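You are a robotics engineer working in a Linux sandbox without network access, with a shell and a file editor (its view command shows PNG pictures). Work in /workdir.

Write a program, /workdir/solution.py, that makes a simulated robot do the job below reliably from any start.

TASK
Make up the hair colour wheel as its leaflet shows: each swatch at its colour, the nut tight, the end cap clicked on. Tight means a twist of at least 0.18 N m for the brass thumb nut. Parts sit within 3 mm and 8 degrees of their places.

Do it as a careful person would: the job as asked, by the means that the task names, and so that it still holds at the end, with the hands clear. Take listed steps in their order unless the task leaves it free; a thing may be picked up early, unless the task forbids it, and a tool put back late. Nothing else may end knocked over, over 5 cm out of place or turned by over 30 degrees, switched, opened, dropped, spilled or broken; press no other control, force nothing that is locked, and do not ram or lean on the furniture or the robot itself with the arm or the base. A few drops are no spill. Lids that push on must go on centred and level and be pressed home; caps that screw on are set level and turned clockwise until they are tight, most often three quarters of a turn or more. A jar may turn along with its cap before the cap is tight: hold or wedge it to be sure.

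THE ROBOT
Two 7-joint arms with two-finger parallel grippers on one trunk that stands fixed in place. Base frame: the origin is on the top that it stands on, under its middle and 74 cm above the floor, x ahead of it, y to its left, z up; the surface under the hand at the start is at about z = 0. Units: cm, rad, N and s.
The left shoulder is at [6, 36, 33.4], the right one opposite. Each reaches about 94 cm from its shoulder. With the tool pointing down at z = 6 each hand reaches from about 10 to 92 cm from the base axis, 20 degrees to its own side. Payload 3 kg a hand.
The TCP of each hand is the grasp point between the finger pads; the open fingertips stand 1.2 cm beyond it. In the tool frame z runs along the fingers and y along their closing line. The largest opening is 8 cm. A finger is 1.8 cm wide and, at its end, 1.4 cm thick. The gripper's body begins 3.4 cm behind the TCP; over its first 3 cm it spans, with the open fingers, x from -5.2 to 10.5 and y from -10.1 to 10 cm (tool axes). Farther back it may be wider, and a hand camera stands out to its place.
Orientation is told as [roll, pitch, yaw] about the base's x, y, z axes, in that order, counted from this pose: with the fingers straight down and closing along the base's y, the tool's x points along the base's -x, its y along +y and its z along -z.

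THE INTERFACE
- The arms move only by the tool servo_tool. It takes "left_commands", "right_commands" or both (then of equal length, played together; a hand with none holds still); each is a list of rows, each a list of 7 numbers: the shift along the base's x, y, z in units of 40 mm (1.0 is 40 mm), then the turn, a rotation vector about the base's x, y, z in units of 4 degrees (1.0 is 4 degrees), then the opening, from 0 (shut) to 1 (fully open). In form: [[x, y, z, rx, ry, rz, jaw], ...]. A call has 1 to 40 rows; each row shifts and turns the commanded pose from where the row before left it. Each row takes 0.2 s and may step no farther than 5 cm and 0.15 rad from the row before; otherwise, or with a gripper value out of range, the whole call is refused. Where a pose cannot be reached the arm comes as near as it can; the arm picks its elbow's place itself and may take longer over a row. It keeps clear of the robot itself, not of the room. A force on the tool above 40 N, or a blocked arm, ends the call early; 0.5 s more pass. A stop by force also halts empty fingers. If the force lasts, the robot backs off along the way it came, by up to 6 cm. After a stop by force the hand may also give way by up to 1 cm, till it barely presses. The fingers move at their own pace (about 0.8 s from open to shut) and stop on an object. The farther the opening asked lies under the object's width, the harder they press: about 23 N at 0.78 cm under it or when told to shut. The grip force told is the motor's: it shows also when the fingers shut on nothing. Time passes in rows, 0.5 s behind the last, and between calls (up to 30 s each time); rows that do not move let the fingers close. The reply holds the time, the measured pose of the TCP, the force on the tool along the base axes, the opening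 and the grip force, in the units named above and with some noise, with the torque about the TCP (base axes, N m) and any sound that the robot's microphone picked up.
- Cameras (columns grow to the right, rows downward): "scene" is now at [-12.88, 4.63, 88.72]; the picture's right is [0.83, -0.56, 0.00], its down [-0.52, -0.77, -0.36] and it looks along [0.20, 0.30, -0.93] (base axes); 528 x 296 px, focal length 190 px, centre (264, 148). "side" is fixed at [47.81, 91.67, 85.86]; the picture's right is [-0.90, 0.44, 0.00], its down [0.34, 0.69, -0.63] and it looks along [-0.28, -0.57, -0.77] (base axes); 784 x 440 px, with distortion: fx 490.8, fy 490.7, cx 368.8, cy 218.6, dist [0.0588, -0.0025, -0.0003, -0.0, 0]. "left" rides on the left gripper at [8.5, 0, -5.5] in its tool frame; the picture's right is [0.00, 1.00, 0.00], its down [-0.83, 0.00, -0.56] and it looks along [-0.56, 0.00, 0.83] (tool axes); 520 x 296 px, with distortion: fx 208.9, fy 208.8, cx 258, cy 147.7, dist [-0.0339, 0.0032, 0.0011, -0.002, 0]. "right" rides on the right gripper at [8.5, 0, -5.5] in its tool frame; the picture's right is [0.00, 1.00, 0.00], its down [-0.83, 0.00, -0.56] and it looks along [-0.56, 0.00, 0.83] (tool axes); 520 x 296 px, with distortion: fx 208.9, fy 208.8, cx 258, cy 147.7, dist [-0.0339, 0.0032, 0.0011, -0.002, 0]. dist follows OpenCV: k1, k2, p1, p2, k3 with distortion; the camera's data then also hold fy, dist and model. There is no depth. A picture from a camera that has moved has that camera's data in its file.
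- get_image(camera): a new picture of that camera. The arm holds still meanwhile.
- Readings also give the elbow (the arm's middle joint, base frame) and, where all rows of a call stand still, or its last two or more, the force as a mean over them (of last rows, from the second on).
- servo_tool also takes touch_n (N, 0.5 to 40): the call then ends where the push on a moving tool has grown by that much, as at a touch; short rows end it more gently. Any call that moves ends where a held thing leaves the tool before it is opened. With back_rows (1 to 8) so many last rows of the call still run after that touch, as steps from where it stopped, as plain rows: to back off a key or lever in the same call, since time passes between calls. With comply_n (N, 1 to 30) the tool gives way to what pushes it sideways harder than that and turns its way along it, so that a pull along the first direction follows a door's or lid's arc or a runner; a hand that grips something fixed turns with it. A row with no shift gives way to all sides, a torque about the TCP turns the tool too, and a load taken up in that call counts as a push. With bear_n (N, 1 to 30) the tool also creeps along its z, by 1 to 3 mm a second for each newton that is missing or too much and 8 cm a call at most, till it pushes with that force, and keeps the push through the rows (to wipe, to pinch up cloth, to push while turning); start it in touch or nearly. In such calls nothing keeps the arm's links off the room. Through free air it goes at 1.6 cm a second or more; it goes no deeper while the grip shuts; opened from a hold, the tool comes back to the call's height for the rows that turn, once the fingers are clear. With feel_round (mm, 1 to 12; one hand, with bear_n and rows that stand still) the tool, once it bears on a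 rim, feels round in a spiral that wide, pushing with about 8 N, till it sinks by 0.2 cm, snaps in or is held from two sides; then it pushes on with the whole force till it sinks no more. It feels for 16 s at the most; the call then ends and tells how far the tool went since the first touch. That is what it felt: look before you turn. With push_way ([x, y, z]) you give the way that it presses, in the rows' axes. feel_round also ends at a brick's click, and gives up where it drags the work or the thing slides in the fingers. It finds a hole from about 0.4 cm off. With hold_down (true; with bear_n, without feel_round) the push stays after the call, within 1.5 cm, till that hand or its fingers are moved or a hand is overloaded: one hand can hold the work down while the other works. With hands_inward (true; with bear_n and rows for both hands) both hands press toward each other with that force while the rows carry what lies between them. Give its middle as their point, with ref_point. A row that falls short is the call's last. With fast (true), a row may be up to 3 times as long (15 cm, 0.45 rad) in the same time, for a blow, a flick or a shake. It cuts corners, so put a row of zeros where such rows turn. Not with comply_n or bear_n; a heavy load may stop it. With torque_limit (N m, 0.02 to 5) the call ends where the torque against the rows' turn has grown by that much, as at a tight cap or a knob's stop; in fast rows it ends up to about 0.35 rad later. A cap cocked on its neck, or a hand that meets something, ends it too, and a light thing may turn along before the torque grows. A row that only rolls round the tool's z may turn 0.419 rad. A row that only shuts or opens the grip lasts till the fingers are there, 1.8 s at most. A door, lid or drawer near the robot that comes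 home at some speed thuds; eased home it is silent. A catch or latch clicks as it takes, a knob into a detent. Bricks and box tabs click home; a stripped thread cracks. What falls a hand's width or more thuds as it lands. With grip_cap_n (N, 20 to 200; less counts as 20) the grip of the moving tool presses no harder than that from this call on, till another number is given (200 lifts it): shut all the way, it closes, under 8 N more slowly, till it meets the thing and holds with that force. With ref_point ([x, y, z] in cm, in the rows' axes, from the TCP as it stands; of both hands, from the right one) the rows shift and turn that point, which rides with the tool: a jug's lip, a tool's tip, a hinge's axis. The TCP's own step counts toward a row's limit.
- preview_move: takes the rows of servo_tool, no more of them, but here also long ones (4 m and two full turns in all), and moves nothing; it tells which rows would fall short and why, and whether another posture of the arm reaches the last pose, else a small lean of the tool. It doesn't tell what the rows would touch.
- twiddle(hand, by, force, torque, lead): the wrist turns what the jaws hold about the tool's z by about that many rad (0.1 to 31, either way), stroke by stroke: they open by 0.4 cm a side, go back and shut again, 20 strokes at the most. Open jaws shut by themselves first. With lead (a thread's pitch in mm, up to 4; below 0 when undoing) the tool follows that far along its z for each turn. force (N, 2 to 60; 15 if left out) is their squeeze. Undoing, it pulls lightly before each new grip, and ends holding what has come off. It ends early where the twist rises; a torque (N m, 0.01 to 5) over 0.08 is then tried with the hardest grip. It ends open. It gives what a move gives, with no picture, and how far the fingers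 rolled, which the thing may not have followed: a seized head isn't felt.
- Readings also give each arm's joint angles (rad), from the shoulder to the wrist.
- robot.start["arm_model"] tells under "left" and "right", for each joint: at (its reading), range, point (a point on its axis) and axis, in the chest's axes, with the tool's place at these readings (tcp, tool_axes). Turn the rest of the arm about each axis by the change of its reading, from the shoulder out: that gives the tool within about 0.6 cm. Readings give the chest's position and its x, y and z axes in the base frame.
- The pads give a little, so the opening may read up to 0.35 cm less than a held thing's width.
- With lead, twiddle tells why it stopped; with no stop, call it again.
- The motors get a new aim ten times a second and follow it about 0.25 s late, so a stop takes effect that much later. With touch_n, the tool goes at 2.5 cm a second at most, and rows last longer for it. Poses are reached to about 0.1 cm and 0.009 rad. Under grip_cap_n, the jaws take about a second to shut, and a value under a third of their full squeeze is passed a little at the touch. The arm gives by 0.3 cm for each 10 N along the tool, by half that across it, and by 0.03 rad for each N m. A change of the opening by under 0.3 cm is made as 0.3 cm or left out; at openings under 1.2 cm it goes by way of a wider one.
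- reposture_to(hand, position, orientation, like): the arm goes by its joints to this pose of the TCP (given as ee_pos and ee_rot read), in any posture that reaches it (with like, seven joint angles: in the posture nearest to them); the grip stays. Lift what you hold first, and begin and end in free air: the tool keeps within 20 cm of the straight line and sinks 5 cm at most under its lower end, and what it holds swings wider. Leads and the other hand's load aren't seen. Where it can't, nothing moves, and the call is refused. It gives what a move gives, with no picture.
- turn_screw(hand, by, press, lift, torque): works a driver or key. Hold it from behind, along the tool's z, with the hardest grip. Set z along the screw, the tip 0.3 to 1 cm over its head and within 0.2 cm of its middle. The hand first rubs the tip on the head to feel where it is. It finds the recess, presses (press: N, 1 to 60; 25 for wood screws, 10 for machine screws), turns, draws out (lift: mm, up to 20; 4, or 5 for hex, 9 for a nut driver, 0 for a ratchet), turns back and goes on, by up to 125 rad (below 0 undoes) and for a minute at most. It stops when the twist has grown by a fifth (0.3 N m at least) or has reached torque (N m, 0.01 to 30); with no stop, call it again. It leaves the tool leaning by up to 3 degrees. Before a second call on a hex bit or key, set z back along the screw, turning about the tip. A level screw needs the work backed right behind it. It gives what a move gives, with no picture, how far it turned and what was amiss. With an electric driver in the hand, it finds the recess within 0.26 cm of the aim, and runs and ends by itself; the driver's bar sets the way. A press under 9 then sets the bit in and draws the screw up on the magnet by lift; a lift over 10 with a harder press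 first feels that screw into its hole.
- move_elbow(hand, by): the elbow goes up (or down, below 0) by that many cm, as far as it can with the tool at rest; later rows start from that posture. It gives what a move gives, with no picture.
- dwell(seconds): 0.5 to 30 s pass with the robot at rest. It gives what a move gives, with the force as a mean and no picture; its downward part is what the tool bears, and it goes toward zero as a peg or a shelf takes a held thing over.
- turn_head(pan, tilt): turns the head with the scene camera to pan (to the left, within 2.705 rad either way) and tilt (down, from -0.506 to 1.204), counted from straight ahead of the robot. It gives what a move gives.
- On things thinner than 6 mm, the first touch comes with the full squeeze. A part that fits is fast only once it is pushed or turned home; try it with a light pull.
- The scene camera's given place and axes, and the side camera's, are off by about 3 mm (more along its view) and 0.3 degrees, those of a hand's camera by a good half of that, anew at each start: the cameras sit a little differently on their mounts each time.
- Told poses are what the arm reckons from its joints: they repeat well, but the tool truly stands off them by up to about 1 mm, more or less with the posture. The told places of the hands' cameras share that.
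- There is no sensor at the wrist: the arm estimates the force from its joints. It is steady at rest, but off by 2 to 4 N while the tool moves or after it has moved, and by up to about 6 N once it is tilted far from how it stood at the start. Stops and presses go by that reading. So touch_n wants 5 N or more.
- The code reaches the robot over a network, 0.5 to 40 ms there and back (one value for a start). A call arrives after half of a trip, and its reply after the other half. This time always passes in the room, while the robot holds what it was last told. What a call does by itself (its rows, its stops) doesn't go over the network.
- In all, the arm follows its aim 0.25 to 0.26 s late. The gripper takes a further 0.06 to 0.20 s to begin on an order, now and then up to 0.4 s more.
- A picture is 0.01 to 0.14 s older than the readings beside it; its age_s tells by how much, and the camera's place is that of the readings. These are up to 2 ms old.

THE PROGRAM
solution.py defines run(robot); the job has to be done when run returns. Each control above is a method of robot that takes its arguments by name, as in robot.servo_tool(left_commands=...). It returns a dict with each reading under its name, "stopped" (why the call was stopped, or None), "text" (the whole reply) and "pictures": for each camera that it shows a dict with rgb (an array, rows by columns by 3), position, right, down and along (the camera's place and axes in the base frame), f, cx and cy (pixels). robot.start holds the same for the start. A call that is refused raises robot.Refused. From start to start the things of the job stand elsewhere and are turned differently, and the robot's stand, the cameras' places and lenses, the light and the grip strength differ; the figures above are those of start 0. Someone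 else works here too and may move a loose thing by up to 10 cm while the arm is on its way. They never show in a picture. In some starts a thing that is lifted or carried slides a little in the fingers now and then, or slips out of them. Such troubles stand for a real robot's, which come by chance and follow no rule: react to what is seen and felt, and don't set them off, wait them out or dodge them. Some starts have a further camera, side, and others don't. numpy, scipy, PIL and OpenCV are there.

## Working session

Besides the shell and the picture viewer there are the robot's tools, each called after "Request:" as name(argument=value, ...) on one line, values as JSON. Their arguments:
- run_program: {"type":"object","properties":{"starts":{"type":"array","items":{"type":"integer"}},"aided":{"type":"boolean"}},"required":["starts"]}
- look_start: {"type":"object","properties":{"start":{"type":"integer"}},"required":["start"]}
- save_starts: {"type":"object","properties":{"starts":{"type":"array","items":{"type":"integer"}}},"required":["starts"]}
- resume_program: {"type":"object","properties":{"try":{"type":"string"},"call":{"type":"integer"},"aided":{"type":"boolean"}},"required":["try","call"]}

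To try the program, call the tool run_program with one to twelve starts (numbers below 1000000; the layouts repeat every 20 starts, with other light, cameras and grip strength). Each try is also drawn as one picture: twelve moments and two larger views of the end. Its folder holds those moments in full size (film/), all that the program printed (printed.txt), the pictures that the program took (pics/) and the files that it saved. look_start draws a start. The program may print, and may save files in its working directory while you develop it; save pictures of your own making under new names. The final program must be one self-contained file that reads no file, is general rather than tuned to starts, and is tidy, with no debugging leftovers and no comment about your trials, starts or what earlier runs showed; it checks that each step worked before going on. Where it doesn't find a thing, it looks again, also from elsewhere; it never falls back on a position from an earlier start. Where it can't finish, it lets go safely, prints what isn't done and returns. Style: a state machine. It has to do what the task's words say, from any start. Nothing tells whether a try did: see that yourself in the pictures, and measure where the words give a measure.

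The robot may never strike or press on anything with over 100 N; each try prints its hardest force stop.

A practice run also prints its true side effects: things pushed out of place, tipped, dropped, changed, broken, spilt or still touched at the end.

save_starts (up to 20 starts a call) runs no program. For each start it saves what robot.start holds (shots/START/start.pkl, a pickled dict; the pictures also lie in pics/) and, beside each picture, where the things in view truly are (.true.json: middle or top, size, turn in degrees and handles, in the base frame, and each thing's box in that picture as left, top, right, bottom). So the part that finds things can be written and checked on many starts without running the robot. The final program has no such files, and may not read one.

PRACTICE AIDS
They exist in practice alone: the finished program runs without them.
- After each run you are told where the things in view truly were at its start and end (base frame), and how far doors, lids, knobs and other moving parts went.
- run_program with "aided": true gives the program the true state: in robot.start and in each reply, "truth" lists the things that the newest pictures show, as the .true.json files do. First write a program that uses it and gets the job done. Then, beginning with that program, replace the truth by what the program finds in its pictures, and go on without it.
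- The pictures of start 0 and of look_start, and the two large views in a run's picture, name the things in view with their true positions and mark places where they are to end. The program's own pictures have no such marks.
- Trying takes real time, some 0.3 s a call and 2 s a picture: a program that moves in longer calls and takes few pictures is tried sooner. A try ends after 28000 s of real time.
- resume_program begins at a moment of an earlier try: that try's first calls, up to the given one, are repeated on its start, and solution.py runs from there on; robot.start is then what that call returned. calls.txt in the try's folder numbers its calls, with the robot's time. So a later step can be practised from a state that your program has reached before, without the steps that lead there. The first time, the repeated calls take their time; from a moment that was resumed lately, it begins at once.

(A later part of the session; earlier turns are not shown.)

```bash
cd /workdir; cat src/60_job.py
```

```text
# --------------------------------------------------------------------------------------
# The job, as a state machine: each state is a method that returns the next state
# --------------------------------------------------------------------------------------

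# Places of a hand's camera from which the table is looked over; the later ones only if need be.
VIEWS = [(27, 70, 40), (34, 37, 41), (28, 3, 40), (34, -31, 41), (27, -60, 40)]
MORE_VIEWS = [(x, y, 32) for x in (14, 38) for y in (14, -14, 58, -58, 80)] + [(36, 36, 32), (36, -36, 32)]
VIEW_LEAN = np.radians(28)
SAFE_HEIGHT = 36.0
TOUCH = 7.0                         # N
THREAD_PITCH, THREAD_LENGTH, NUT_TORQUE = 1.25, 7.5, 0.3    # mm, mm, N m
POCKET_FLOOR, POCKET_WALL = 0.26, 0.75     # the most that a head stands too high on these
CRAMPED = 3.0                       # the planner's cost above which the wheel is given more room
SETBACKS_PER_PART, ROUNDS = 14, 150     # the most before the job is given up


class Job:
    def __init__(self, robot):
        self.room, self.scene = Room(), Scene()
        self.arms = Arms(robot, self.room)
        self.eyes = Eyes(self.arms, self.room, self.scene)
        self.planner = Planner(self.room, self.scene)
        self.hand = "left"
        self.part = self.plan = None
        self.taken = None           # how the part lay when the hand last went for it
        self.offset = None          # of the held part from where the grasp was meant, in tool axes
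        self.origin = None          # of the wheel, as long as it has not been slid
        self.least_room = 0.0       # with less room for the fingers, the part is first dragged clear
        self.setbacks = self.rounds = 0

    def run(self):
        state = self.start
        while state is not None and self.setbacks < SETBACKS_PER_PART + 4:
            try:
                state = state()
            except Setback as setback:
                print(f"{self.part.name if self.part else 'start'}: {setback}")
                self.setbacks = max(self.setbacks + 1, SETBACKS_PER_PART * isinstance(setback, Impasse))
                state = self.recover
        self.finish()

    # ---- helpers ----

    def take_turn(self, hand):
        self.arms.park(other(hand))
        self.hand = hand

    def look_with(self, options):
        """Brings an open hand to the best of some poses (hand, place, axes, cost); tells whether it got to one."""
        options = [(cost + self.planner.cost(hand, [(place, axes)] * 2) + 1.0 * (hand != self.hand), hand, place, axes)
                   for hand, place, axes, cost in options]
        for cost, hand, place, axes in sorted(options, key=lambda option: option[0])[:3]:
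            if np.isfinite(cost):
                self.take_turn(hand)
                if self.arms.try_to_go(hand, [(place, axes)] * 2):
                    if self.offset is None and self.arms.jaw[hand] < 8:
                        self.arms.set_jaw(hand, 8.0)
                    return True
        return False

    def look_from(self, camera_place, hands=HANDS):
        """Brings a hand's camera to look down from a place; tells whether one could get there."""
        return self.look_with((hand, camera_place - axes @ CAMERA_MOUNT, axes, 2 * abs(np.cos(yaw)))
                              for hand in hands for yaw in np.radians([90, -90, 180, 0])
                              for axes in [tool_axes(yaw, VIEW_LEAN)])

    def look_over_wheel(self, hands=HANDS):
        if not any(self.look_from(self.scene.wheel.place + height * UP, hands) for height in (25, 30, 36)):
            raise Setback("no camera gets over the wheel")

    def look_round(self, pose):
        """Pictures of the part from three sides, as far as a hand gets there."""
        middle = pose.carry([SHAPES[self.part, 0].middle / 2, 0, 0])
        distance = max(14.0 if self.part == DISC else 7.8, (POST_TOP + 2.2 - middle[2]) * pose.on_wheel)
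        stands = [(tool_axes(yaw, lean), lean) for yaw in ALL_YAWS for lean in ([0] if pose.on_wheel else [0, 0.7])]
        pictures = []
        for _ in range(3):
            if self.look_with((hand, middle - distance * axes[:, 2], axes,
                               8 * lean + sum(6 * max(axes[:, 1] @ seen.axes[:, 1] + 0.2, 0) for seen in pictures))
                              for hand in HANDS for axes, lean in stands):
                pictures.append(self.eyes.look(self.hand))
        return pictures

    def check_hold(self):
        """A part that is only to be moved may be held anyhow."""
        gap, width = self.arms.gap(self.hand), self.plan.grasp.width(self.part)
        if not (0.5 if self.plan.grasp.deep else width - 0.5) < gap < width + 0.5:
            raise Setback(f"it is not in the fingers, which stand {gap} cm apart")

    def check_reach(self, place, axes):
        if not self.arms.can_slide(self.hand, place, axes):
            self.room.dead_ends.append((self.hand, place, axes))
            raise Setback("the arm cannot get there in this posture")

    def aim(self, path):
        """A path of the tool, corrected for how the part sits in the fingers."""
        return [(place + axes @ self.offset, axes) for place, axes in path]

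    def seat_path(self):
        home = self.part.home(self.scene.wheel)
        pose = home if self.part.is_swatch else Pose(home.place, self.plan.spin)
        return self.aim(self.plan.grasp.wheel_path(self.part, pose))

    def lower(self, place, axes, stride=0.2):
        """Lowers the tool to a place or till it touches; tells how far it stayed above."""
        self.arms.slide(self.hand, place, axes, stride, touch_n=TOUCH)
        return self.arms.place(self.hand)[2] - place[2]

    def sink(self, height, axes, stride=0.2):
        """Like lower, straight down from where the tool is."""
        return self.lower(np.append(self.arms.place(self.hand)[:2], height), axes, stride)

    def land(self, place, axes):
        """Sets the held part on the table, slowly for the last of the way."""
        if self.lower(place + 0.9 * UP, axes, 0.4) < 0.2:
            self.lower(place - 0.1 * UP, axes, 0.12)

    def back_off(self):
        """Raises the tool off the table, and above the post if it is over the wheel."""
        place, axes = self.arms.place(self.hand), self.arms.axes(self.hand)
        if self.scene.wheel and np.linalg.norm((place - self.scene.wheel.place)[:2]) < WHEEL_RADIUS:
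            self.arms.move(self.hand, place + max(POST_TOP + 2.8 - place[2], 0) * UP)
        elif place[2] < 4.5:
            self.arms.move(self.hand, place + 1.5 * UP - 2.5 * axes[:, 2])

    def let_go(self, retreat, play=0.9):
        self.arms.set_jaw(self.hand, self.arms.gap(self.hand) + play)
        self.offset = None
        self.arms.move(self.hand, *retreat)

    # ---- states ----

    def start(self):
        for hand in HANDS:
            rise = SAFE_HEIGHT - self.arms.place(hand)[2]
            if rise > 0:
                self.arms.slide(hand, self.arms.place(hand) + rise * UP)
        return self.survey

    def survey(self):
        for views in (VIEWS, MORE_VIEWS):
            for view in views:
                if self.look_from(view):
                    self.eyes.glance(self.hand)
            if self.eyes.find_layout():
                self.eyes.take_stock()
                self.look_over_wheel()
                self.eyes.before = self.eyes.overview(self.hand)
                self.origin = self.scene.wheel.place
                return self.choose
        raise Impasse("the wheel and its leaflet are nowhere to be seen")

    def choose(self):
        self.part = next((part for part in PARTS if part not in self.scene.fitted), None)
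        self.rounds += 1
        if self.part is None or self.setbacks >= SETBACKS_PER_PART or self.rounds > ROUNDS:
            return None
        if self.part not in self.scene.loose:
            return self.search
        due = [self.part] if self.scene.fitted else PARTS
        if self.origin is not None and self.planner.worst_fitting(due, self.scene.wheel) > CRAMPED:
            return self.make_room
        self.plan = self.planner.plan(self.part, self.hand, self.least_room)
        if self.plan is None:
            self.eyes.forget(self.part)
            raise Setback("neither arm reaches it")
        return self.approach

    def make_room(self):
        """Slides the wheel by its post a little way off the pedestal that cramps the hands."""
        spot = self.planner.roomier_spot(self.origin)
        if spot is not None:
            hand, axes = self.planner.post_grip()
            self.take_turn(hand)
            self.arms.set_jaw(hand, 3.0)
            self.arms.go(hand, post_path(self.scene.wheel.place, axes))
            if not self.eyes.locate_wheel(hand):
                raise Setback("the wheel is not where it was")
            if self.lower(*post_path(self.scene.wheel.place, axes)[1], 0.4) > 0.35:
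                raise Setback("the fingers met something beside the post")
            self.arms.set_jaw(hand, 0.0)
            hover, hold = post_path(spot, axes)
            self.arms.slide(hand, *hold, stride=0.3)
            self.let_go(hover, 2.0)
            self.eyes.locate_wheel(hand)
        self.origin = None
        return self.choose

    def search(self):
        """Looks where the hand and the part were and on the wheel, then everywhere else, and last in its place."""
        home = self.part.home(self.scene.wheel)
        places = [self.arms.place(self.hand)] + ([self.taken.place] if self.taken else [])
        self.look_over_wheel([self.eyes.before.hand])
        overview = self.eyes.overview(self.hand)
        if self.part.is_swatch and sits_at([overview.picture], self.part, self.part.home(overview.wheel)):
            return self.check
        self.eyes.fresh = [overview.picture]
        for x, y, _ in places:
            if self.look_from((np.clip(x, 16, 38), y, 32)):
                self.eyes.glance(self.hand)
        self.eyes.take_stock(self.part)
        if self.part not in self.scene.loose:
            self.eyes.find_on_wheel(overview, self.part)
        for view in MORE_VIEWS + VIEWS:
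            if self.part not in self.scene.loose and abs(view[1] - home.place[1]) < WORK_SPAN and self.look_from(view):
                self.eyes.glance(self.hand)
                self.eyes.take_stock(self.part)
        if self.part not in self.scene.loose:
            self.setbacks += 3
            self.scene.loose[self.part] = home
        return self.examine

    def examine(self):
        """Makes out how a part lies that may have tipped over, or have fallen into its place on the post."""
        pictures = self.look_round(self.scene.loose[self.part])
        if pictures:
            pose = self.eyes.examine(pictures, self.part)
            if self.part in (SLEEVE, DISC) and np.linalg.norm(pose.place - self.part.home(self.scene.wheel).place) < 0.4:
                return self.check
        return self.choose

    def approach(self):
        grasp, self.taken = self.plan.grasp, self.scene.loose[self.part]
        self.take_turn(grasp.hand)
        self.arms.set_jaw(self.hand, grasp.opening(self.part, self.taken))
        self.arms.go(self.hand, grasp.table_path(self.part, self.taken))
        if not self.eyes.locate(self.hand, self.part).is_near(self.taken):
            raise Setback("it has moved")
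        return self.drag if grasp.drags else self.grasp

    def drag(self):
        """Presses on the part and draws it along; on the wheel at one height, so as to let it fall off the rim."""
        grasp, stage = self.plan.grasp, self.plan.stage
        place, axes = grasp.tool(self.part, self.scene.loose[self.part])
        self.check_reach(place, axes)
        self.lower(grasp.table_path(self.part, self.taken)[0][0] / 4 + place * 3 / 4, axes, 0.4)
        height = self.lower(place - 0.4 * UP, axes, 0.1) - 0.4
        (hover, _), (end, axes) = grasp.table_path(self.part, stage)
        if self.taken.on_wheel:
            self.arms.slide(self.hand, np.append(end[:2], place[2] + height - 0.2), axes, 0.3, touch_n=20)
            self.back_off()
        else:
            self.arms.slide(self.hand, end + height * UP, axes, 0.25, bear_n=6, push_way=(-UP).tolist())
            self.arms.move(self.hand, hover, axes)
        self.scene.loose[self.part] = stage
        self.setbacks += 1
        self.least_room = -np.inf
        if self.taken.on_wheel or self.taken.roll:
            return self.examine
        self.eyes.locate(self.hand, self.part)
        return self.choose

    def grasp(self):
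        """On the wheel the fingers may well end on a pocket's wall, and still reach the part."""
        hover, (place, axes) = self.plan.grasp.table_path(self.part, self.scene.loose[self.part])
        self.check_reach(place, axes)
        way = (hover[0] - place) / (hover[0][2] - place[2])
        height = self.lower(place + 1.6 * way, axes, 0.5) + 1.6
        if height < 1.95:
            height = self.lower(place, axes, 0.12 if self.taken.on_wheel else 0.25)
        del self.scene.loose[self.part]
        if height > (1.1 if self.taken.on_wheel else 0.35):
            self.room.dead_ends.append((self.hand, place, axes))
            self.least_room = 1.0
            raise Setback("the fingers met something on their way down")
        self.arms.set_jaw(self.hand, 0.0)
        self.offset = self.arms.axes(self.hand).T @ (self.arms.place(self.hand) - place) * [1, 0, 1]
        self.check_hold()
        self.arms.move(self.hand, *hover)
        self.check_hold()
        if self.plan.stage is None:
            return self.carry
        return self.somersault if self.part.is_swatch and (self.taken.roll, self.plan.stage.roll) == (2, 0) \
            else self.set_down

    def set_down(self):
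        grasp = self.plan.release or self.plan.grasp
        hover, hold = self.aim(grasp.table_path(self.part, self.plan.stage, skewed=False))
        self.arms.go(self.hand, [hover, hold])
        self.check_hold()
        self.check_reach(*hold)
        self.land(*hold)
        self.let_go(hover)
        self.scene.loose[self.part] = self.plan.stage
        return self.examine if self.setbacks else self.choose

    def somersault(self):
        """Stands a swatch that lay on its back on its hair, and lays it over; it turns between the fingers."""
        hover, (place, axes) = self.plan.release.table_path(self.part, self.plan.stage)
        onward = -6.0 * heading(self.plan.stage.yaw)
        self.arms.move(self.hand, self.arms.place(self.hand) + 3 * UP)
        self.arms.go(self.hand, [(place - onward + 6.5 * UP, axes), (place, axes)])
        self.check_hold()
        height = self.lower(place - onward + 4 * UP, axes, 0.1) + 4
        for angle in np.radians(np.arange(10, 91, 10)):
            self.lower(place - (1 - np.sin(angle)) * onward + height * np.cos(angle) * UP, axes, 0.3)
        self.let_go(hover)
        self.scene.loose[self.part] = self.plan.stage
        return self.examine

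    def carry(self):
        planned = self.scene.wheel
        self.arms.go(self.hand, self.seat_path())
        self.check_hold()
        home, (hover, (place, _)) = self.part.home(planned), self.seat_path()
        held = self.part, Pose(home.place + hover[0] - place, home.yaw)
        if not self.eyes.locate_wheel(self.hand, held):
            self.look_over_wheel([self.hand])
            if not self.eyes.locate_wheel(self.hand, held):
                raise Setback("the wheel is not where it was")
            return self.carry
        if not self.scene.wheel.is_near(planned):
            return self.carry
        self.check_reach(*self.seat_path()[-1])
        self.arms.sounds = ""
        return self.insert if self.part.is_swatch else self.put_on_post

    def insert(self):
        """Lands the head on the pocket's low outer wall, then slides it inward till it drops in."""
        hover, (place, axes) = self.seat_path()
        outward, aside = rot_z(self.part.home(self.scene.wheel).yaw).T[:2]
        for shift in (0.0, 0.25, -0.25):
            start = place + 0.3 * outward + shift * aside
            self.lower(start + 1.0 * UP, axes, 0.5)
            height = landing = self.lower(start - 0.15 * UP, axes, 0.1) - 0.15
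            if landing > POCKET_FLOOR:
                self.arms.slide(self.hand, start - 0.48 * outward + landing * UP, axes, 0.07, touch_n=10)
                height = self.sink(place[2] - 0.15, axes, 0.1) - 0.15
            self.check_hold()
            if height < POCKET_FLOOR:
                self.let_go(hover, 0.65)
                return self.check
            if height > POCKET_WALL:
                raise Setback("it has slid in the fingers")
            self.arms.slide(self.hand, self.arms.place(self.hand) + 0.5 * UP)
        raise Setback("it does not go into its pocket")

    def put_on_post(self):
        """Lowers it over the post and feels round wherever it catches."""
        hover, (place, axes) = self.seat_path()
        self.lower(hover[0] - 0.4 * UP, axes)
        for _ in range(3):
            height = self.sink(place[2], axes)
            self.check_hold()
            if height < {NUT: 1.3, CAP: 0.8}.get(self.part, 2.0):
                break
            self.arms.feel(self.hand, bear_n=8, feel_round=3)
        else:
            raise Setback("it does not go down the post")
        if self.part == NUT and height < 0.25:
            raise Setback("it slides over the thread")
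        if self.part == NUT:
            return self.tighten
        if self.part == CAP:
            return self.press
        self.let_go(hover)
        return self.check

    def tighten(self):
        """Turns the nut down two turns at a time, following it, till the twist is reached."""
        hover, (place, _) = self.seat_path()
        self.offset, rolled, tight = None, 0.0, False
        while not tight and rolled < 2.5 * THREAD_LENGTH / THREAD_PITCH * 2 * np.pi:
            text = self.arms.call("twiddle", hand=self.hand, by=4 * np.pi, force=15, torque=NUT_TORQUE,
                                  lead=THREAD_PITCH)["text"]
            self.arms.jaw[self.hand] = self.arms.gap(self.hand)
            rolled += max(float(re.search(r"fingers rolled: (\S+)|$", text)[1] or 0), 2.0)
            tight = "rose to the torque asked for" in text
            if not tight:
                left = max(THREAD_LENGTH - THREAD_PITCH * rolled / (2 * np.pi), 0) / 10
                self.sink(place[2] + left, None)
        self.arms.move(self.hand, np.append(self.arms.place(self.hand)[:2], hover[0][2]))
        if not tight:
            raise Impasse("it does not come tight")
        return self.tick_off

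    def press(self):
        for force in (15, 23, 30):
            self.arms.feel(self.hand, bear_n=force)
            if "snap" in self.arms.sounds:
                break
        self.let_go(self.seat_path()[0])
        if "snap" not in self.arms.sounds:
            raise Impasse("it does not click on")
        return self.tick_off

    def check(self):
        """Looks at the part in its place; with the last swatch at all of them, before the disc hides them."""
        self.look_over_wheel()
        overview = self.eyes.overview(self.hand)
        pictures = [] if self.part.is_swatch else self.look_round(self.part.home(overview.wheel))
        last = self.part.is_swatch and len(self.scene.fitted) == len(SWATCHES)
        astray = [part for part in (SWATCHES if last else [self.part])
                  if not sits_at(pictures or [overview.picture], part, part.home(overview.wheel))]
        self.scene.fitted = [part for part in self.scene.fitted if part not in astray]
        if not astray:
            self.eyes.before = overview
        if self.part in astray:
            self.scene.loose.pop(self.part, None)
            raise Setback("it does not sit in its place")
        return self.tick_off

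    def tick_off(self):
        self.scene.fitted.append(self.part)
        self.scene.loose.pop(self.part, None)
        self.setbacks, self.least_room, self.taken = 0, 0.0, None
        return self.choose

    def recover(self):
        """Backs off; a part that is still in the fingers goes down on the table, to be taken anew."""
        if self.part is None:
            return self.survey if self.setbacks < SETBACKS_PER_PART else None
        holding = self.offset is not None and self.arms.gap(self.hand) > 0.3
        if not holding:
            self.offset = None
            if self.arms.jaw[self.hand] < 1:
                self.arms.set_jaw(self.hand, self.arms.gap(self.hand) + 1)
        self.back_off()
        if not holding:
            return self.choose
        fittings = self.planner.fittings(self.part, self.scene.wheel)
        stage = self.planner.staging(self.part, self.taken.roll, self.plan.grasp, fittings, self.scene.wheel.place)
        if stage is None:
            raise Setback("there is no free spot for it")
        self.plan = Plan(self.plan.grasp, stage=stage)
        return self.set_down

    def put_down(self):
        """Lets go of a part where it is, as low as it goes."""
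        if self.offset is not None:
            self.sink(FINGER_REACH + 0.5, None, 0.3)
            self.let_go([self.arms.place(self.hand) + 6 * UP])

    def finish(self):
        for step in (self.put_down, *(lambda hand=hand: self.arms.park(hand) for hand in HANDS)):
            try:
                step()
            except Setback as setback:
                print(setback)
        missing = [part.name for part in PARTS if part not in self.scene.fitted]
        print(f"Not done: {', '.join(missing)}" if missing else "Done: the wheel is made up.")


def run(robot):
    Job(robot).run()
```

```bash
cd /workdir; cat src/45_parts.py
```

```text
# --------------------------------------------------------------------------------------
# Finding things in pictures
# --------------------------------------------------------------------------------------

# The tones of things, less those of the table beside them.
TINTS = {"black": (-0.72, -0.17, -0.22), "brown": (-0.32, 0.15, 0.02), "red": (-0.24, 0.8, -0.17),
         "orange": (0.0, 0.45, 0.5), "gold": (0.2, 0.02, 0.61), "white": (0.9, -0.17, -0.18),
         "grey": (0.1, -0.18, -0.24), "blue": (-0.14, -0.45, -0.82), "green": (-0.2, -0.85, 0.13),
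         "purple": (-0.08, 0.33, -0.97), "sleeve": (0.3, -0.17, -0.2), "disc": (-0.45, -0.19, -0.23),
         "nut": (-0.1, 0.04, 0.6), "cap": (0.5, 0.27, -0.39), "plate": (0.62, -0.17, -0.16)}
GLARE = np.array([0.85, -0.17, -0.2])


def unlikeness(hues, name):
    """How far some hues are from a thing's tint, allowing for glare: over 3 they are of another colour."""
    spread = np.array([0.5 if name in ("sleeve", "nut") else 0.25, 0.08, 0.08])
    off, wash = (hues - TINTS[name]) / spread, (GLARE - TINTS[name]) / spread
    glare = np.clip(off @ wash / (wash @ wash + 4), -0.3, 0.6)
    return np.linalg.norm(off - glare[..., None] * wash, axis=-1) + 2 * abs(glare)


def likeness(hues, name):
    return np.clip((3 - unlikeness(hues, name)) / 1.5, -1, 1)


def band(pocket):
    """The outline of the coloured band that marks a pocket on the wheel's rim."""
    inner, outer = (arc(radius, PLATE_TOP, pocket * POCKET_STEP - 0.275, pocket * POCKET_STEP + 0.275, 4)
                    for radius in (11.62, 12.58))
    return chain([*inner, *outer[::-1], inner[0]])


BAND_EDGES = np.vstack([band(pocket) for pocket in range(len(COLOURS))])
WHEEL_SPOTS = {colour: arc(12.1, 0, pocket * POCKET_STEP - 0.23, pocket * POCKET_STEP + 0.23, 5)
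               for pocket, colour in enumerate(COLOURS)}
WHEEL_SPOTS["plate"] = np.vstack([arc(radius, 0, -POCKET_STEP / 2, -9.5 * POCKET_STEP, 10) for radius in (9, 12.1)])


def find_wheel(picture, near, reach):
    """Looks for the ring of coloured bands within reach of a place: (how well it fits, pose)."""
    cell, border = 0.4, 31
    middle = np.append(near[:2], PLATE_TOP)
    hues, grid = picture.flat(picture.hues, middle, np.add(reach, border * cell), cell)
    seen = picture.flat(picture.clear, middle, np.add(reach, border * cell), cell)[0] == 1
    votes = {name: np.zeros(seen.shape, np.float32) for name in WHEEL_SPOTS}
    for name, vote in votes.items():
        vote[seen] = likeness(hues[seen], name)
    rows, columns = np.subtract(seen.shape, 2 * border)
    best = (-np.inf, None)
    for yaw in np.radians(np.arange(0, 360, 4)):
        tally = np.zeros((rows, columns), np.float32)
        for name, spots in WHEEL_SPOTS.items():
            for i, j, _ in (spots @ rot_z(yaw).T / cell).round().astype(int) + border:
                tally += votes[name][i:i + rows, j:j + columns]
        if tally.max() > best[0]:
            i, j = np.unravel_index(tally.argmax(), tally.shape)
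            best = (tally.max(), (*grid[i + border, j + border, :2], yaw, 0))
    x, y, yaw, _ = climb(lambda poses, span: picture.contrast(placed(BAND_EDGES, poses), span),
                         best[1], (0.2, 0.2, 0.02, 0.16), (3, 2, 1.5, 1, 1))
    return best[0] / sum(map(len, WHEEL_SPOTS.values())), Pose(np.array([x, y, 0.0]), yaw)


def leaflet_spots(inset):
    """Spots along the leaflet's front and side edges, so far inside them."""
    half = LEAFLET_WIDTH / 2 - inset
    upward = np.array([np.sin(LEAFLET_LEAN), 0, np.cos(LEAFLET_LEAN)])
    front = [max(inset, 0) * upward + (min(inset, 0), y, 0) for y in np.linspace(-18, 18, 13)]
    sides = [length * way + (0, y, 0) for way in (upward, heading(0)) for y in (-half, half) for length in (2, 4, 6, 8)]
    return np.array(front + sides)


def find_leaflet(pictures, wheel):
    """Fits the edges of the leaflet that stands behind the wheel: (how well it fits, pose)."""
    papers = [picture.clear * (unlikeness(picture.hues, "white") < 2) for picture in pictures]

    def score(poses, span):
        total = 0
        for picture, paper in zip(pictures, papers):
            inside, outside = (picture.project(placed(leaflet_spots(inset), poses)) for inset in (span, -span))
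            step = picture.sample(paper, inside) - picture.sample(paper, outside)
            total = total + step * picture.sample(picture.clear, inside) * picture.sample(picture.clear, outside)
        return np.clip(total, -1, 1).mean(1)

    poses = np.array([(*(wheel.place[:2] + (x, y)), yaw, 0) for x in np.arange(12, 32, 1.5)
                      for y in np.arange(-24, 25, 1.5) for yaw in np.radians(np.arange(-15, 16, 5))])
    best = climb(score, poses[np.argmax(score(poses, 1.2))], (0.6, 0.6, 0.03, 0), (0.8, 0.5, 0.3))
    return score(best[None], 0.8)[0], Pose(np.append(best[:2], 0), best[2])


def drum(*rings):
    return np.vstack([arc(radius, height)[:-1] for radius, height in rings])


def tuft(*sections):
    """A stretch of hair through some oval sections (x, half width, height of the middle, half thickness)."""
    return np.array([(x, wide * np.cos(angle), z + thick * np.sin(angle))
                     for x, wide, z, thick in sections for angle in np.radians(np.arange(0, 360, 45))])


class Shape(NamedTuple):
    solids: list        # the corners of convex pieces
    faces: list         # (edges, normal) of faces whose edges show
    spots: np.ndarray   # where its colour shows
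    size: float         # how far it reaches from its middle
    middle: float = 0.0  # along its heading


def swatch_shape(roll):
    part = SWATCHES[0]
    head = part.tipped(box((-1.2, 1.2), (-0.72, 0.72), (0, 1.6)), roll)
    hair = part.tipped(tuft((1.2, 0.58, 0.93, 0.33), (4.6, 1.3, 0.42, 0.44), (5.65, 0.92, 0.12, 0.1)), roll)
    top = head[head[:, 2] > head[:, 2].mean()][[0, 1, 3, 2, 0]]
    spots = (head + head.mean(0)) / 2 if roll else np.vstack([
        box((-0.85, 0.85), (-0.3, 0, 0.3), (1.6,)), box((1.9,), (-0.2, 0.2), (1.05,)),
        box((2.8,), (-0.4, 0, 0.4), (0.85,)), box((3.7, 4.6), (-0.5, 0, 0.5), (0.55,))])
    return Shape([head, hair], [(chain(top), UP)], spots, 3.5, SWATCH_MIDDLE)


def round_shape(part, roll):
    drums, circles, ring = PROFILES[part]
    up = rot_x(roll * np.pi / 2) @ UP
    faces = [(chain(part.tipped(arc(radius, height), roll)), up if height else -up) for radius, height in circles]
    spots = arc(*ring)[:-1] if roll != 1 else box(*[(-0.4, 0, 0.4)] * 2, (part.radius,))
    return Shape([part.tipped(drum(*rings), roll) for rings in drums], faces, spots, part.radius + 0.3 * (roll == 1))


# Circles (radius, height): of the drums that make up a part, on its two faces, and where its colour shows.
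PROFILES = {
    SLEEVE: ([[(1.1, 0), (1.1, 1.6)]], [(1.1, 1.6), (0.44, 1.6), (1.1, 0), (0.44, 0)], (0.77, 1.6)),
    DISC: ([[(5, 0), (5, 0.4)], [(1.7, 0.4), (1.7, 1.6)]], [(1.7, 1.6), (0.44, 1.6)], (3.8, 0.4)),
    NUT: ([[(1.4, 0.5), (1.4, 1.4)], [(0.85, 0), (0.85, 0.5)]],
          [(1.35, 1.4), (0.42, 1.4), (0.85, 0), (0.42, 0)], (0.9, 1.4)),
    CAP: ([[(0.85, 0), (0.85, 1.35), (0.5, 1.7)]], [(0.85, 0), (0.42, 0)], (0.6, 1.6))}
SHAPES = {(part, roll): swatch_shape(roll) if part.is_swatch else round_shape(part, roll)
          for part in PARTS for roll in part.rolls}
# A swatch bears its number on its head, and the other parts have a hole.
MARK_SPOTS = box(np.linspace(-0.75, 0.75, 9), np.linspace(-0.4, 0.4, 5), (0,))
DARK_MARKS = ("white", "gold", "sleeve", "disc", "nut", "cap")


class Sighting(NamedTuple):
    doubt: float
    part: Part
    pose: Pose
    picture: Picture

    def overlaps(self, part, pose):
        mine, theirs = self.part.footprint(self.pose), part.footprint(pose)
        return (cdist(mine[:, :2], theirs[:, :2]) < 0.7 * np.maximum(mine[:, 3:], theirs[:, 3]) + 0.4).any()


def distance_to(mask):
    return cv2.distanceTransform((~mask).astype(np.uint8), cv2.DIST_L2, 5) * CELL


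class Chart:
    """A picture laid flat round a place: 1 where something stands out, -1 where nothing does, 0 if unknown."""

    def __init__(self, picture, marks, grid):
        self.picture, self.marks, self.grid = picture, marks, grid
        too_big = distance_to(distance_to(self.marks < 0) > 6.5) < 6.7
        self.marks[too_big] = 0

    @staticmethod
    def marks_of(difference):
        threshold = np.maximum(1.4, 0.4 * cv2.dilate(difference, np.ones((5, 5))))
        marks = np.clip(3 * (difference / threshold - 1), -1, 1).astype(np.float32)
        return cv2.morphologyEx(marks, cv2.MORPH_CLOSE, np.ones((3, 3)))

    @classmethod
    def of_table(cls, picture, middle, reach):
        """Shows what is unlike the table."""
        marks = cls.marks_of(np.linalg.norm(picture.hues / (0.35, 0.05, 0.06), axis=2)) * picture.clear
        return cls(picture, *picture.flat(marks, np.append(middle[:2], 0.7), reach + 10))

    @classmethod
    def of_change(cls, picture, wheel, earlier_picture, earlier_wheel):
        """Shows what has changed on the wheel between two pictures from above it."""
        hues, grid = picture.flat(picture.hues, wheel.place + (PLATE_TOP + 0.7) * UP, WHEEL_RADIUS + 12)
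        pixels = earlier_picture.project(earlier_wheel.carry((grid - wheel.place) @ rot_z(wheel.yaw)))
        earlier = Picture.sample(earlier_picture.hues, pixels)
        seen = Picture.sample(earlier_picture.clear, pixels) * Picture.sample(picture.clear, picture.project(grid))
        hues -= np.median((hues - earlier)[np.linalg.norm(grid - wheel.place, axis=2) < WHEEL_RADIUS], 0)
        low, high = cv2.erode(earlier, np.ones((3, 3))), cv2.dilate(earlier, np.ones((3, 3)))
        difference = np.linalg.norm((hues - np.clip(hues, low, high)) / (0.07, 0.04, 0.04), axis=2)
        return cls(picture, cls.marks_of(difference * (seen == 1)) * seen, grid)

    def blobs(self):
        """The cells and half widths of what stands out."""
        solid = cv2.GaussianBlur(np.where(self.marks == 0, -0.2, self.marks), (0, 0), 0.4 / CELL) > -0.1
        depth = cv2.GaussianBlur(distance_to(~solid), (0, 0), 1)
        peaks = (depth == cv2.dilate(depth, np.ones((15, 15)))) & (depth > 0.35)
        border = round(10 / CELL)
        return [(i, j, depth[i, j]) for i, j in np.argwhere(peaks[border:-border, border:-border]) + border]

    def matches(self, part, roll, i, j):
        """Where a part best covers a blob, and no more, either way round: (fit, pose)."""
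        shape = SHAPES[part, roll]
        count = round((shape.size + 2.8) / CELL)
        wide = count + round((1 + shape.middle) / CELL)
        patch = self.marks[i - wide:i + wide + 1, j - wide:j + wide + 1]
        level, origin = self.grid[i, j], self.picture.origin
        found = []
        for yaw in np.radians([0] if part.is_round(roll) else np.arange(0, 360, 10)):
            pose = Pose(level - 0.7 * UP - shape.middle * heading(yaw), yaw)
            stencil = np.zeros((2 * count + 1,) * 2, np.uint8)
            for corners in shape.solids:
                rays = pose.carry(corners) - origin
                cells = (origin + rays * (level - origin)[2] / rays[:, 2:] - level) / CELL + count
                cv2.fillConvexPoly(stencil, cv2.convexHull(cells[:, 1::-1].round().astype(np.int32)), 1)
            fringe = abs(distance_to(stencil > 0) - 0.45) < 0.35
            kernel = stencil / stencil.sum() - fringe / fringe.sum()
            fits = cv2.matchTemplate(patch, kernel.astype(np.float32), cv2.TM_CCORR) / 2
            shift = (np.unravel_index(fits.argmax(), fits.shape) - np.array(fits.shape) // 2) * CELL
            found.append((fits.max(), Pose(pose.place + np.append(shift, 0), yaw, roll)))
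        found.sort(key=lambda entry: -entry[0])
        return found[:1] + [entry for entry in found if np.cos(entry[1].yaw - found[0][1].yaw) < 0][:1]

    def sightings(self, wanted, upset=None):
        """Every way of taking something that stands out for one of some parts; one of them may have tipped."""
        kinds = [([part for part in kind if part in wanted], 0) for kind in (SWATCHES, [SLEEVE], [DISC], [NUT], [CAP])]
        kinds += [([upset], roll) for roll in (upset.rolls[1:] if upset else ())]
        found = []
        for i, j, depth in self.blobs():
            for parts, roll in kinds:
                if parts and (depth > 2.4) == (DISC in parts):
                    found += [Sighting(1 - fit + odd, part, pose, self.picture)
                              for fit, pose in self.matches(parts[0], roll, i, j)
                              for part, odd in zip(parts, oddness(self.picture, parts, pose))]
        return [sighting for sighting in found if sighting.doubt < 1]


def oddness(picture, parts, pose):
    """How unlike each of some parts of one shape a thing is, by its colour and the mark on its top."""
    shape = SHAPES[parts[0], pose.roll]
    pixels = picture.project(pose.carry(shape.spots))
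    hues = picture.sample(picture.hues, pixels)[picture.sample(picture.clear, pixels) == 1]
    if len(hues) < 0.6 * len(pixels):
        return np.full(len(parts), np.inf)
    unglared = np.median(hues[np.argsort(hues[:, 0])[:len(hues) // 2]], 0)
    top = parts[0].top(pose.roll) * UP
    middle = picture.sample(picture.hues, picture.project(pose.carry(MARK_SPOTS + top)))[:, 0]
    light, dark = middle.max() - np.median(middle), np.median(middle) - middle.min()
    marks = np.array([dark if part.name in DARK_MARKS else light for part in parts])
    marked = pose.roll in {CAP: (2,), NUT: (0, 2)}.get(parts[0], (0,))
    return (np.array([unlikeness(unglared, part.name) / 8 for part in parts])
            + marked * np.maximum(0.2 - marks, 0))


def outline(picture, shape, pose):
    """The edges by which a shape shows at a pose, in its own frame."""
    pixels = [picture.project(pose.carry(corners)) for corners in shape.solids]
    sight = (picture.origin - pose.place) @ rot_z(pose.yaw)
    edges = [rim for rim, normal in shape.faces if normal @ sight > 0.25 * np.linalg.norm(sight)]
    for corners, own in zip(shape.solids, pixels):
        order = cv2.convexHull(own, returnPoints=False)[:, 0]
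        rim = chain(corners[np.append(order, order[0])])
        middles = picture.project(pose.carry(rim.mean(1))).tolist()
        edges.append(rim[[all(cv2.pointPolygonTest(cv2.convexHull(hull), middle, False) < 0
                              for hull in pixels if hull is not own) for middle in middles]])
    return np.vstack(edges)


def refine(pictures, part, pose, rough=False):
    """Fits a part's edges to some pictures, from a pose that is nearly or only roughly right."""
    edges = [outline(picture, SHAPES[part, pose.roll], pose) for picture in pictures]

    def score(poses, span):
        return sum(picture.contrast(placed(own, poses), span) for picture, own in zip(pictures, edges))

    free_height = pose.on_wheel and len(pictures) > 1
    steps = np.array([0.2, 0.2, 0 if part.is_round(pose.roll) else 0.05, 0.2 * free_height])
    best = (*pose.place[:2], pose.yaw, pose.place[2])
    if rough:
        best = climb(score, best, 2 * steps, (5, 2.5))
    x, y, yaw, z = climb(score, best, steps, (2.5, 1.5, 1, 1, 1))
    return Pose(np.array([x, y, z]), yaw, pose.roll)


def sharpness(picture, part, pose):
    """How clearly a picture shows a part's edges at a pose, from 0 to 1."""
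    return picture.contrast(pose.carry(outline(picture, SHAPES[part, pose.roll], pose))[None], 1.2)[0]


def fitness(pictures, part, pose):
    """How well some pictures show a part at a pose, by its edges, colour and mark."""
    return np.mean([sharpness(picture, part, pose) - 0.4 * min(oddness(picture, [part], pose)[0], 1)
                    for picture in pictures])


def make_out(pictures, part, near, levels):
    """Tries every way in which a part may lie near a pose, at some levels; returns the one that fits best."""
    middle = SHAPES[part, 0].middle

    def guesses(pose, level, roll):
        """A swatch may point the other way from the same head, or lie end for end."""
        ways = ([(0, 0)] if part.is_round(roll) else [(0, 0), (0, 180), (2 * middle, 180)] if part.is_swatch
                else [(0, turn) for turn in range(0, 360, 45)])
        return [Pose(pose.carry([ahead, 0, level - pose.place[2]]), pose.yaw + np.radians(turn), roll)
                for ahead, turn in ways]

    found = []
    for _ in range(2):
        poses = [refine(pictures, part, guess, rough=True)
                 for level in levels for roll in part.rolls for guess in guesses(near, level, roll)]
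        found += [(fitness(pictures, part, pose), pose) for pose in poses]
        near = max(found, key=lambda entry: entry[0])[1]
        levels = [near.place[2] * near.on_wheel]
    return near


def number_offset(picture, part, pose):
    """How far the number on a swatch's head is from where it would be at a pose."""
    spots = box(np.arange(-1, 1.01, 0.05), np.arange(-0.5, 0.51, 0.05), (part.height,))
    ink = picture.sample(picture.tones, picture.project(pose.carry(spots)))[:, 0]
    ink = -ink if part.name in DARK_MARKS else ink
    ink -= np.percentile(ink, 30)
    weights = np.clip(ink / (ink.max() + 1e-6) - 0.4, 1e-6, 0.2)
    return weights @ spots[:, :2] / weights.sum()


def sits_at(pictures, part, home):
    """Whether some pictures show a part in its place; for a swatch, they are from above."""
    seen = refine(pictures, part, home)
    number = number_offset(pictures[0], part, home) if part.is_swatch else np.zeros(2)
    return (np.linalg.norm(seen.place - home.place) < 0.45 and abs(wrap(seen.yaw - home.yaw)) < 0.14
            and fitness(pictures, part, seen) > (0.36 if part.is_swatch else 0.22)
            and (abs(number) < (0.28, 0.36)).all())
```

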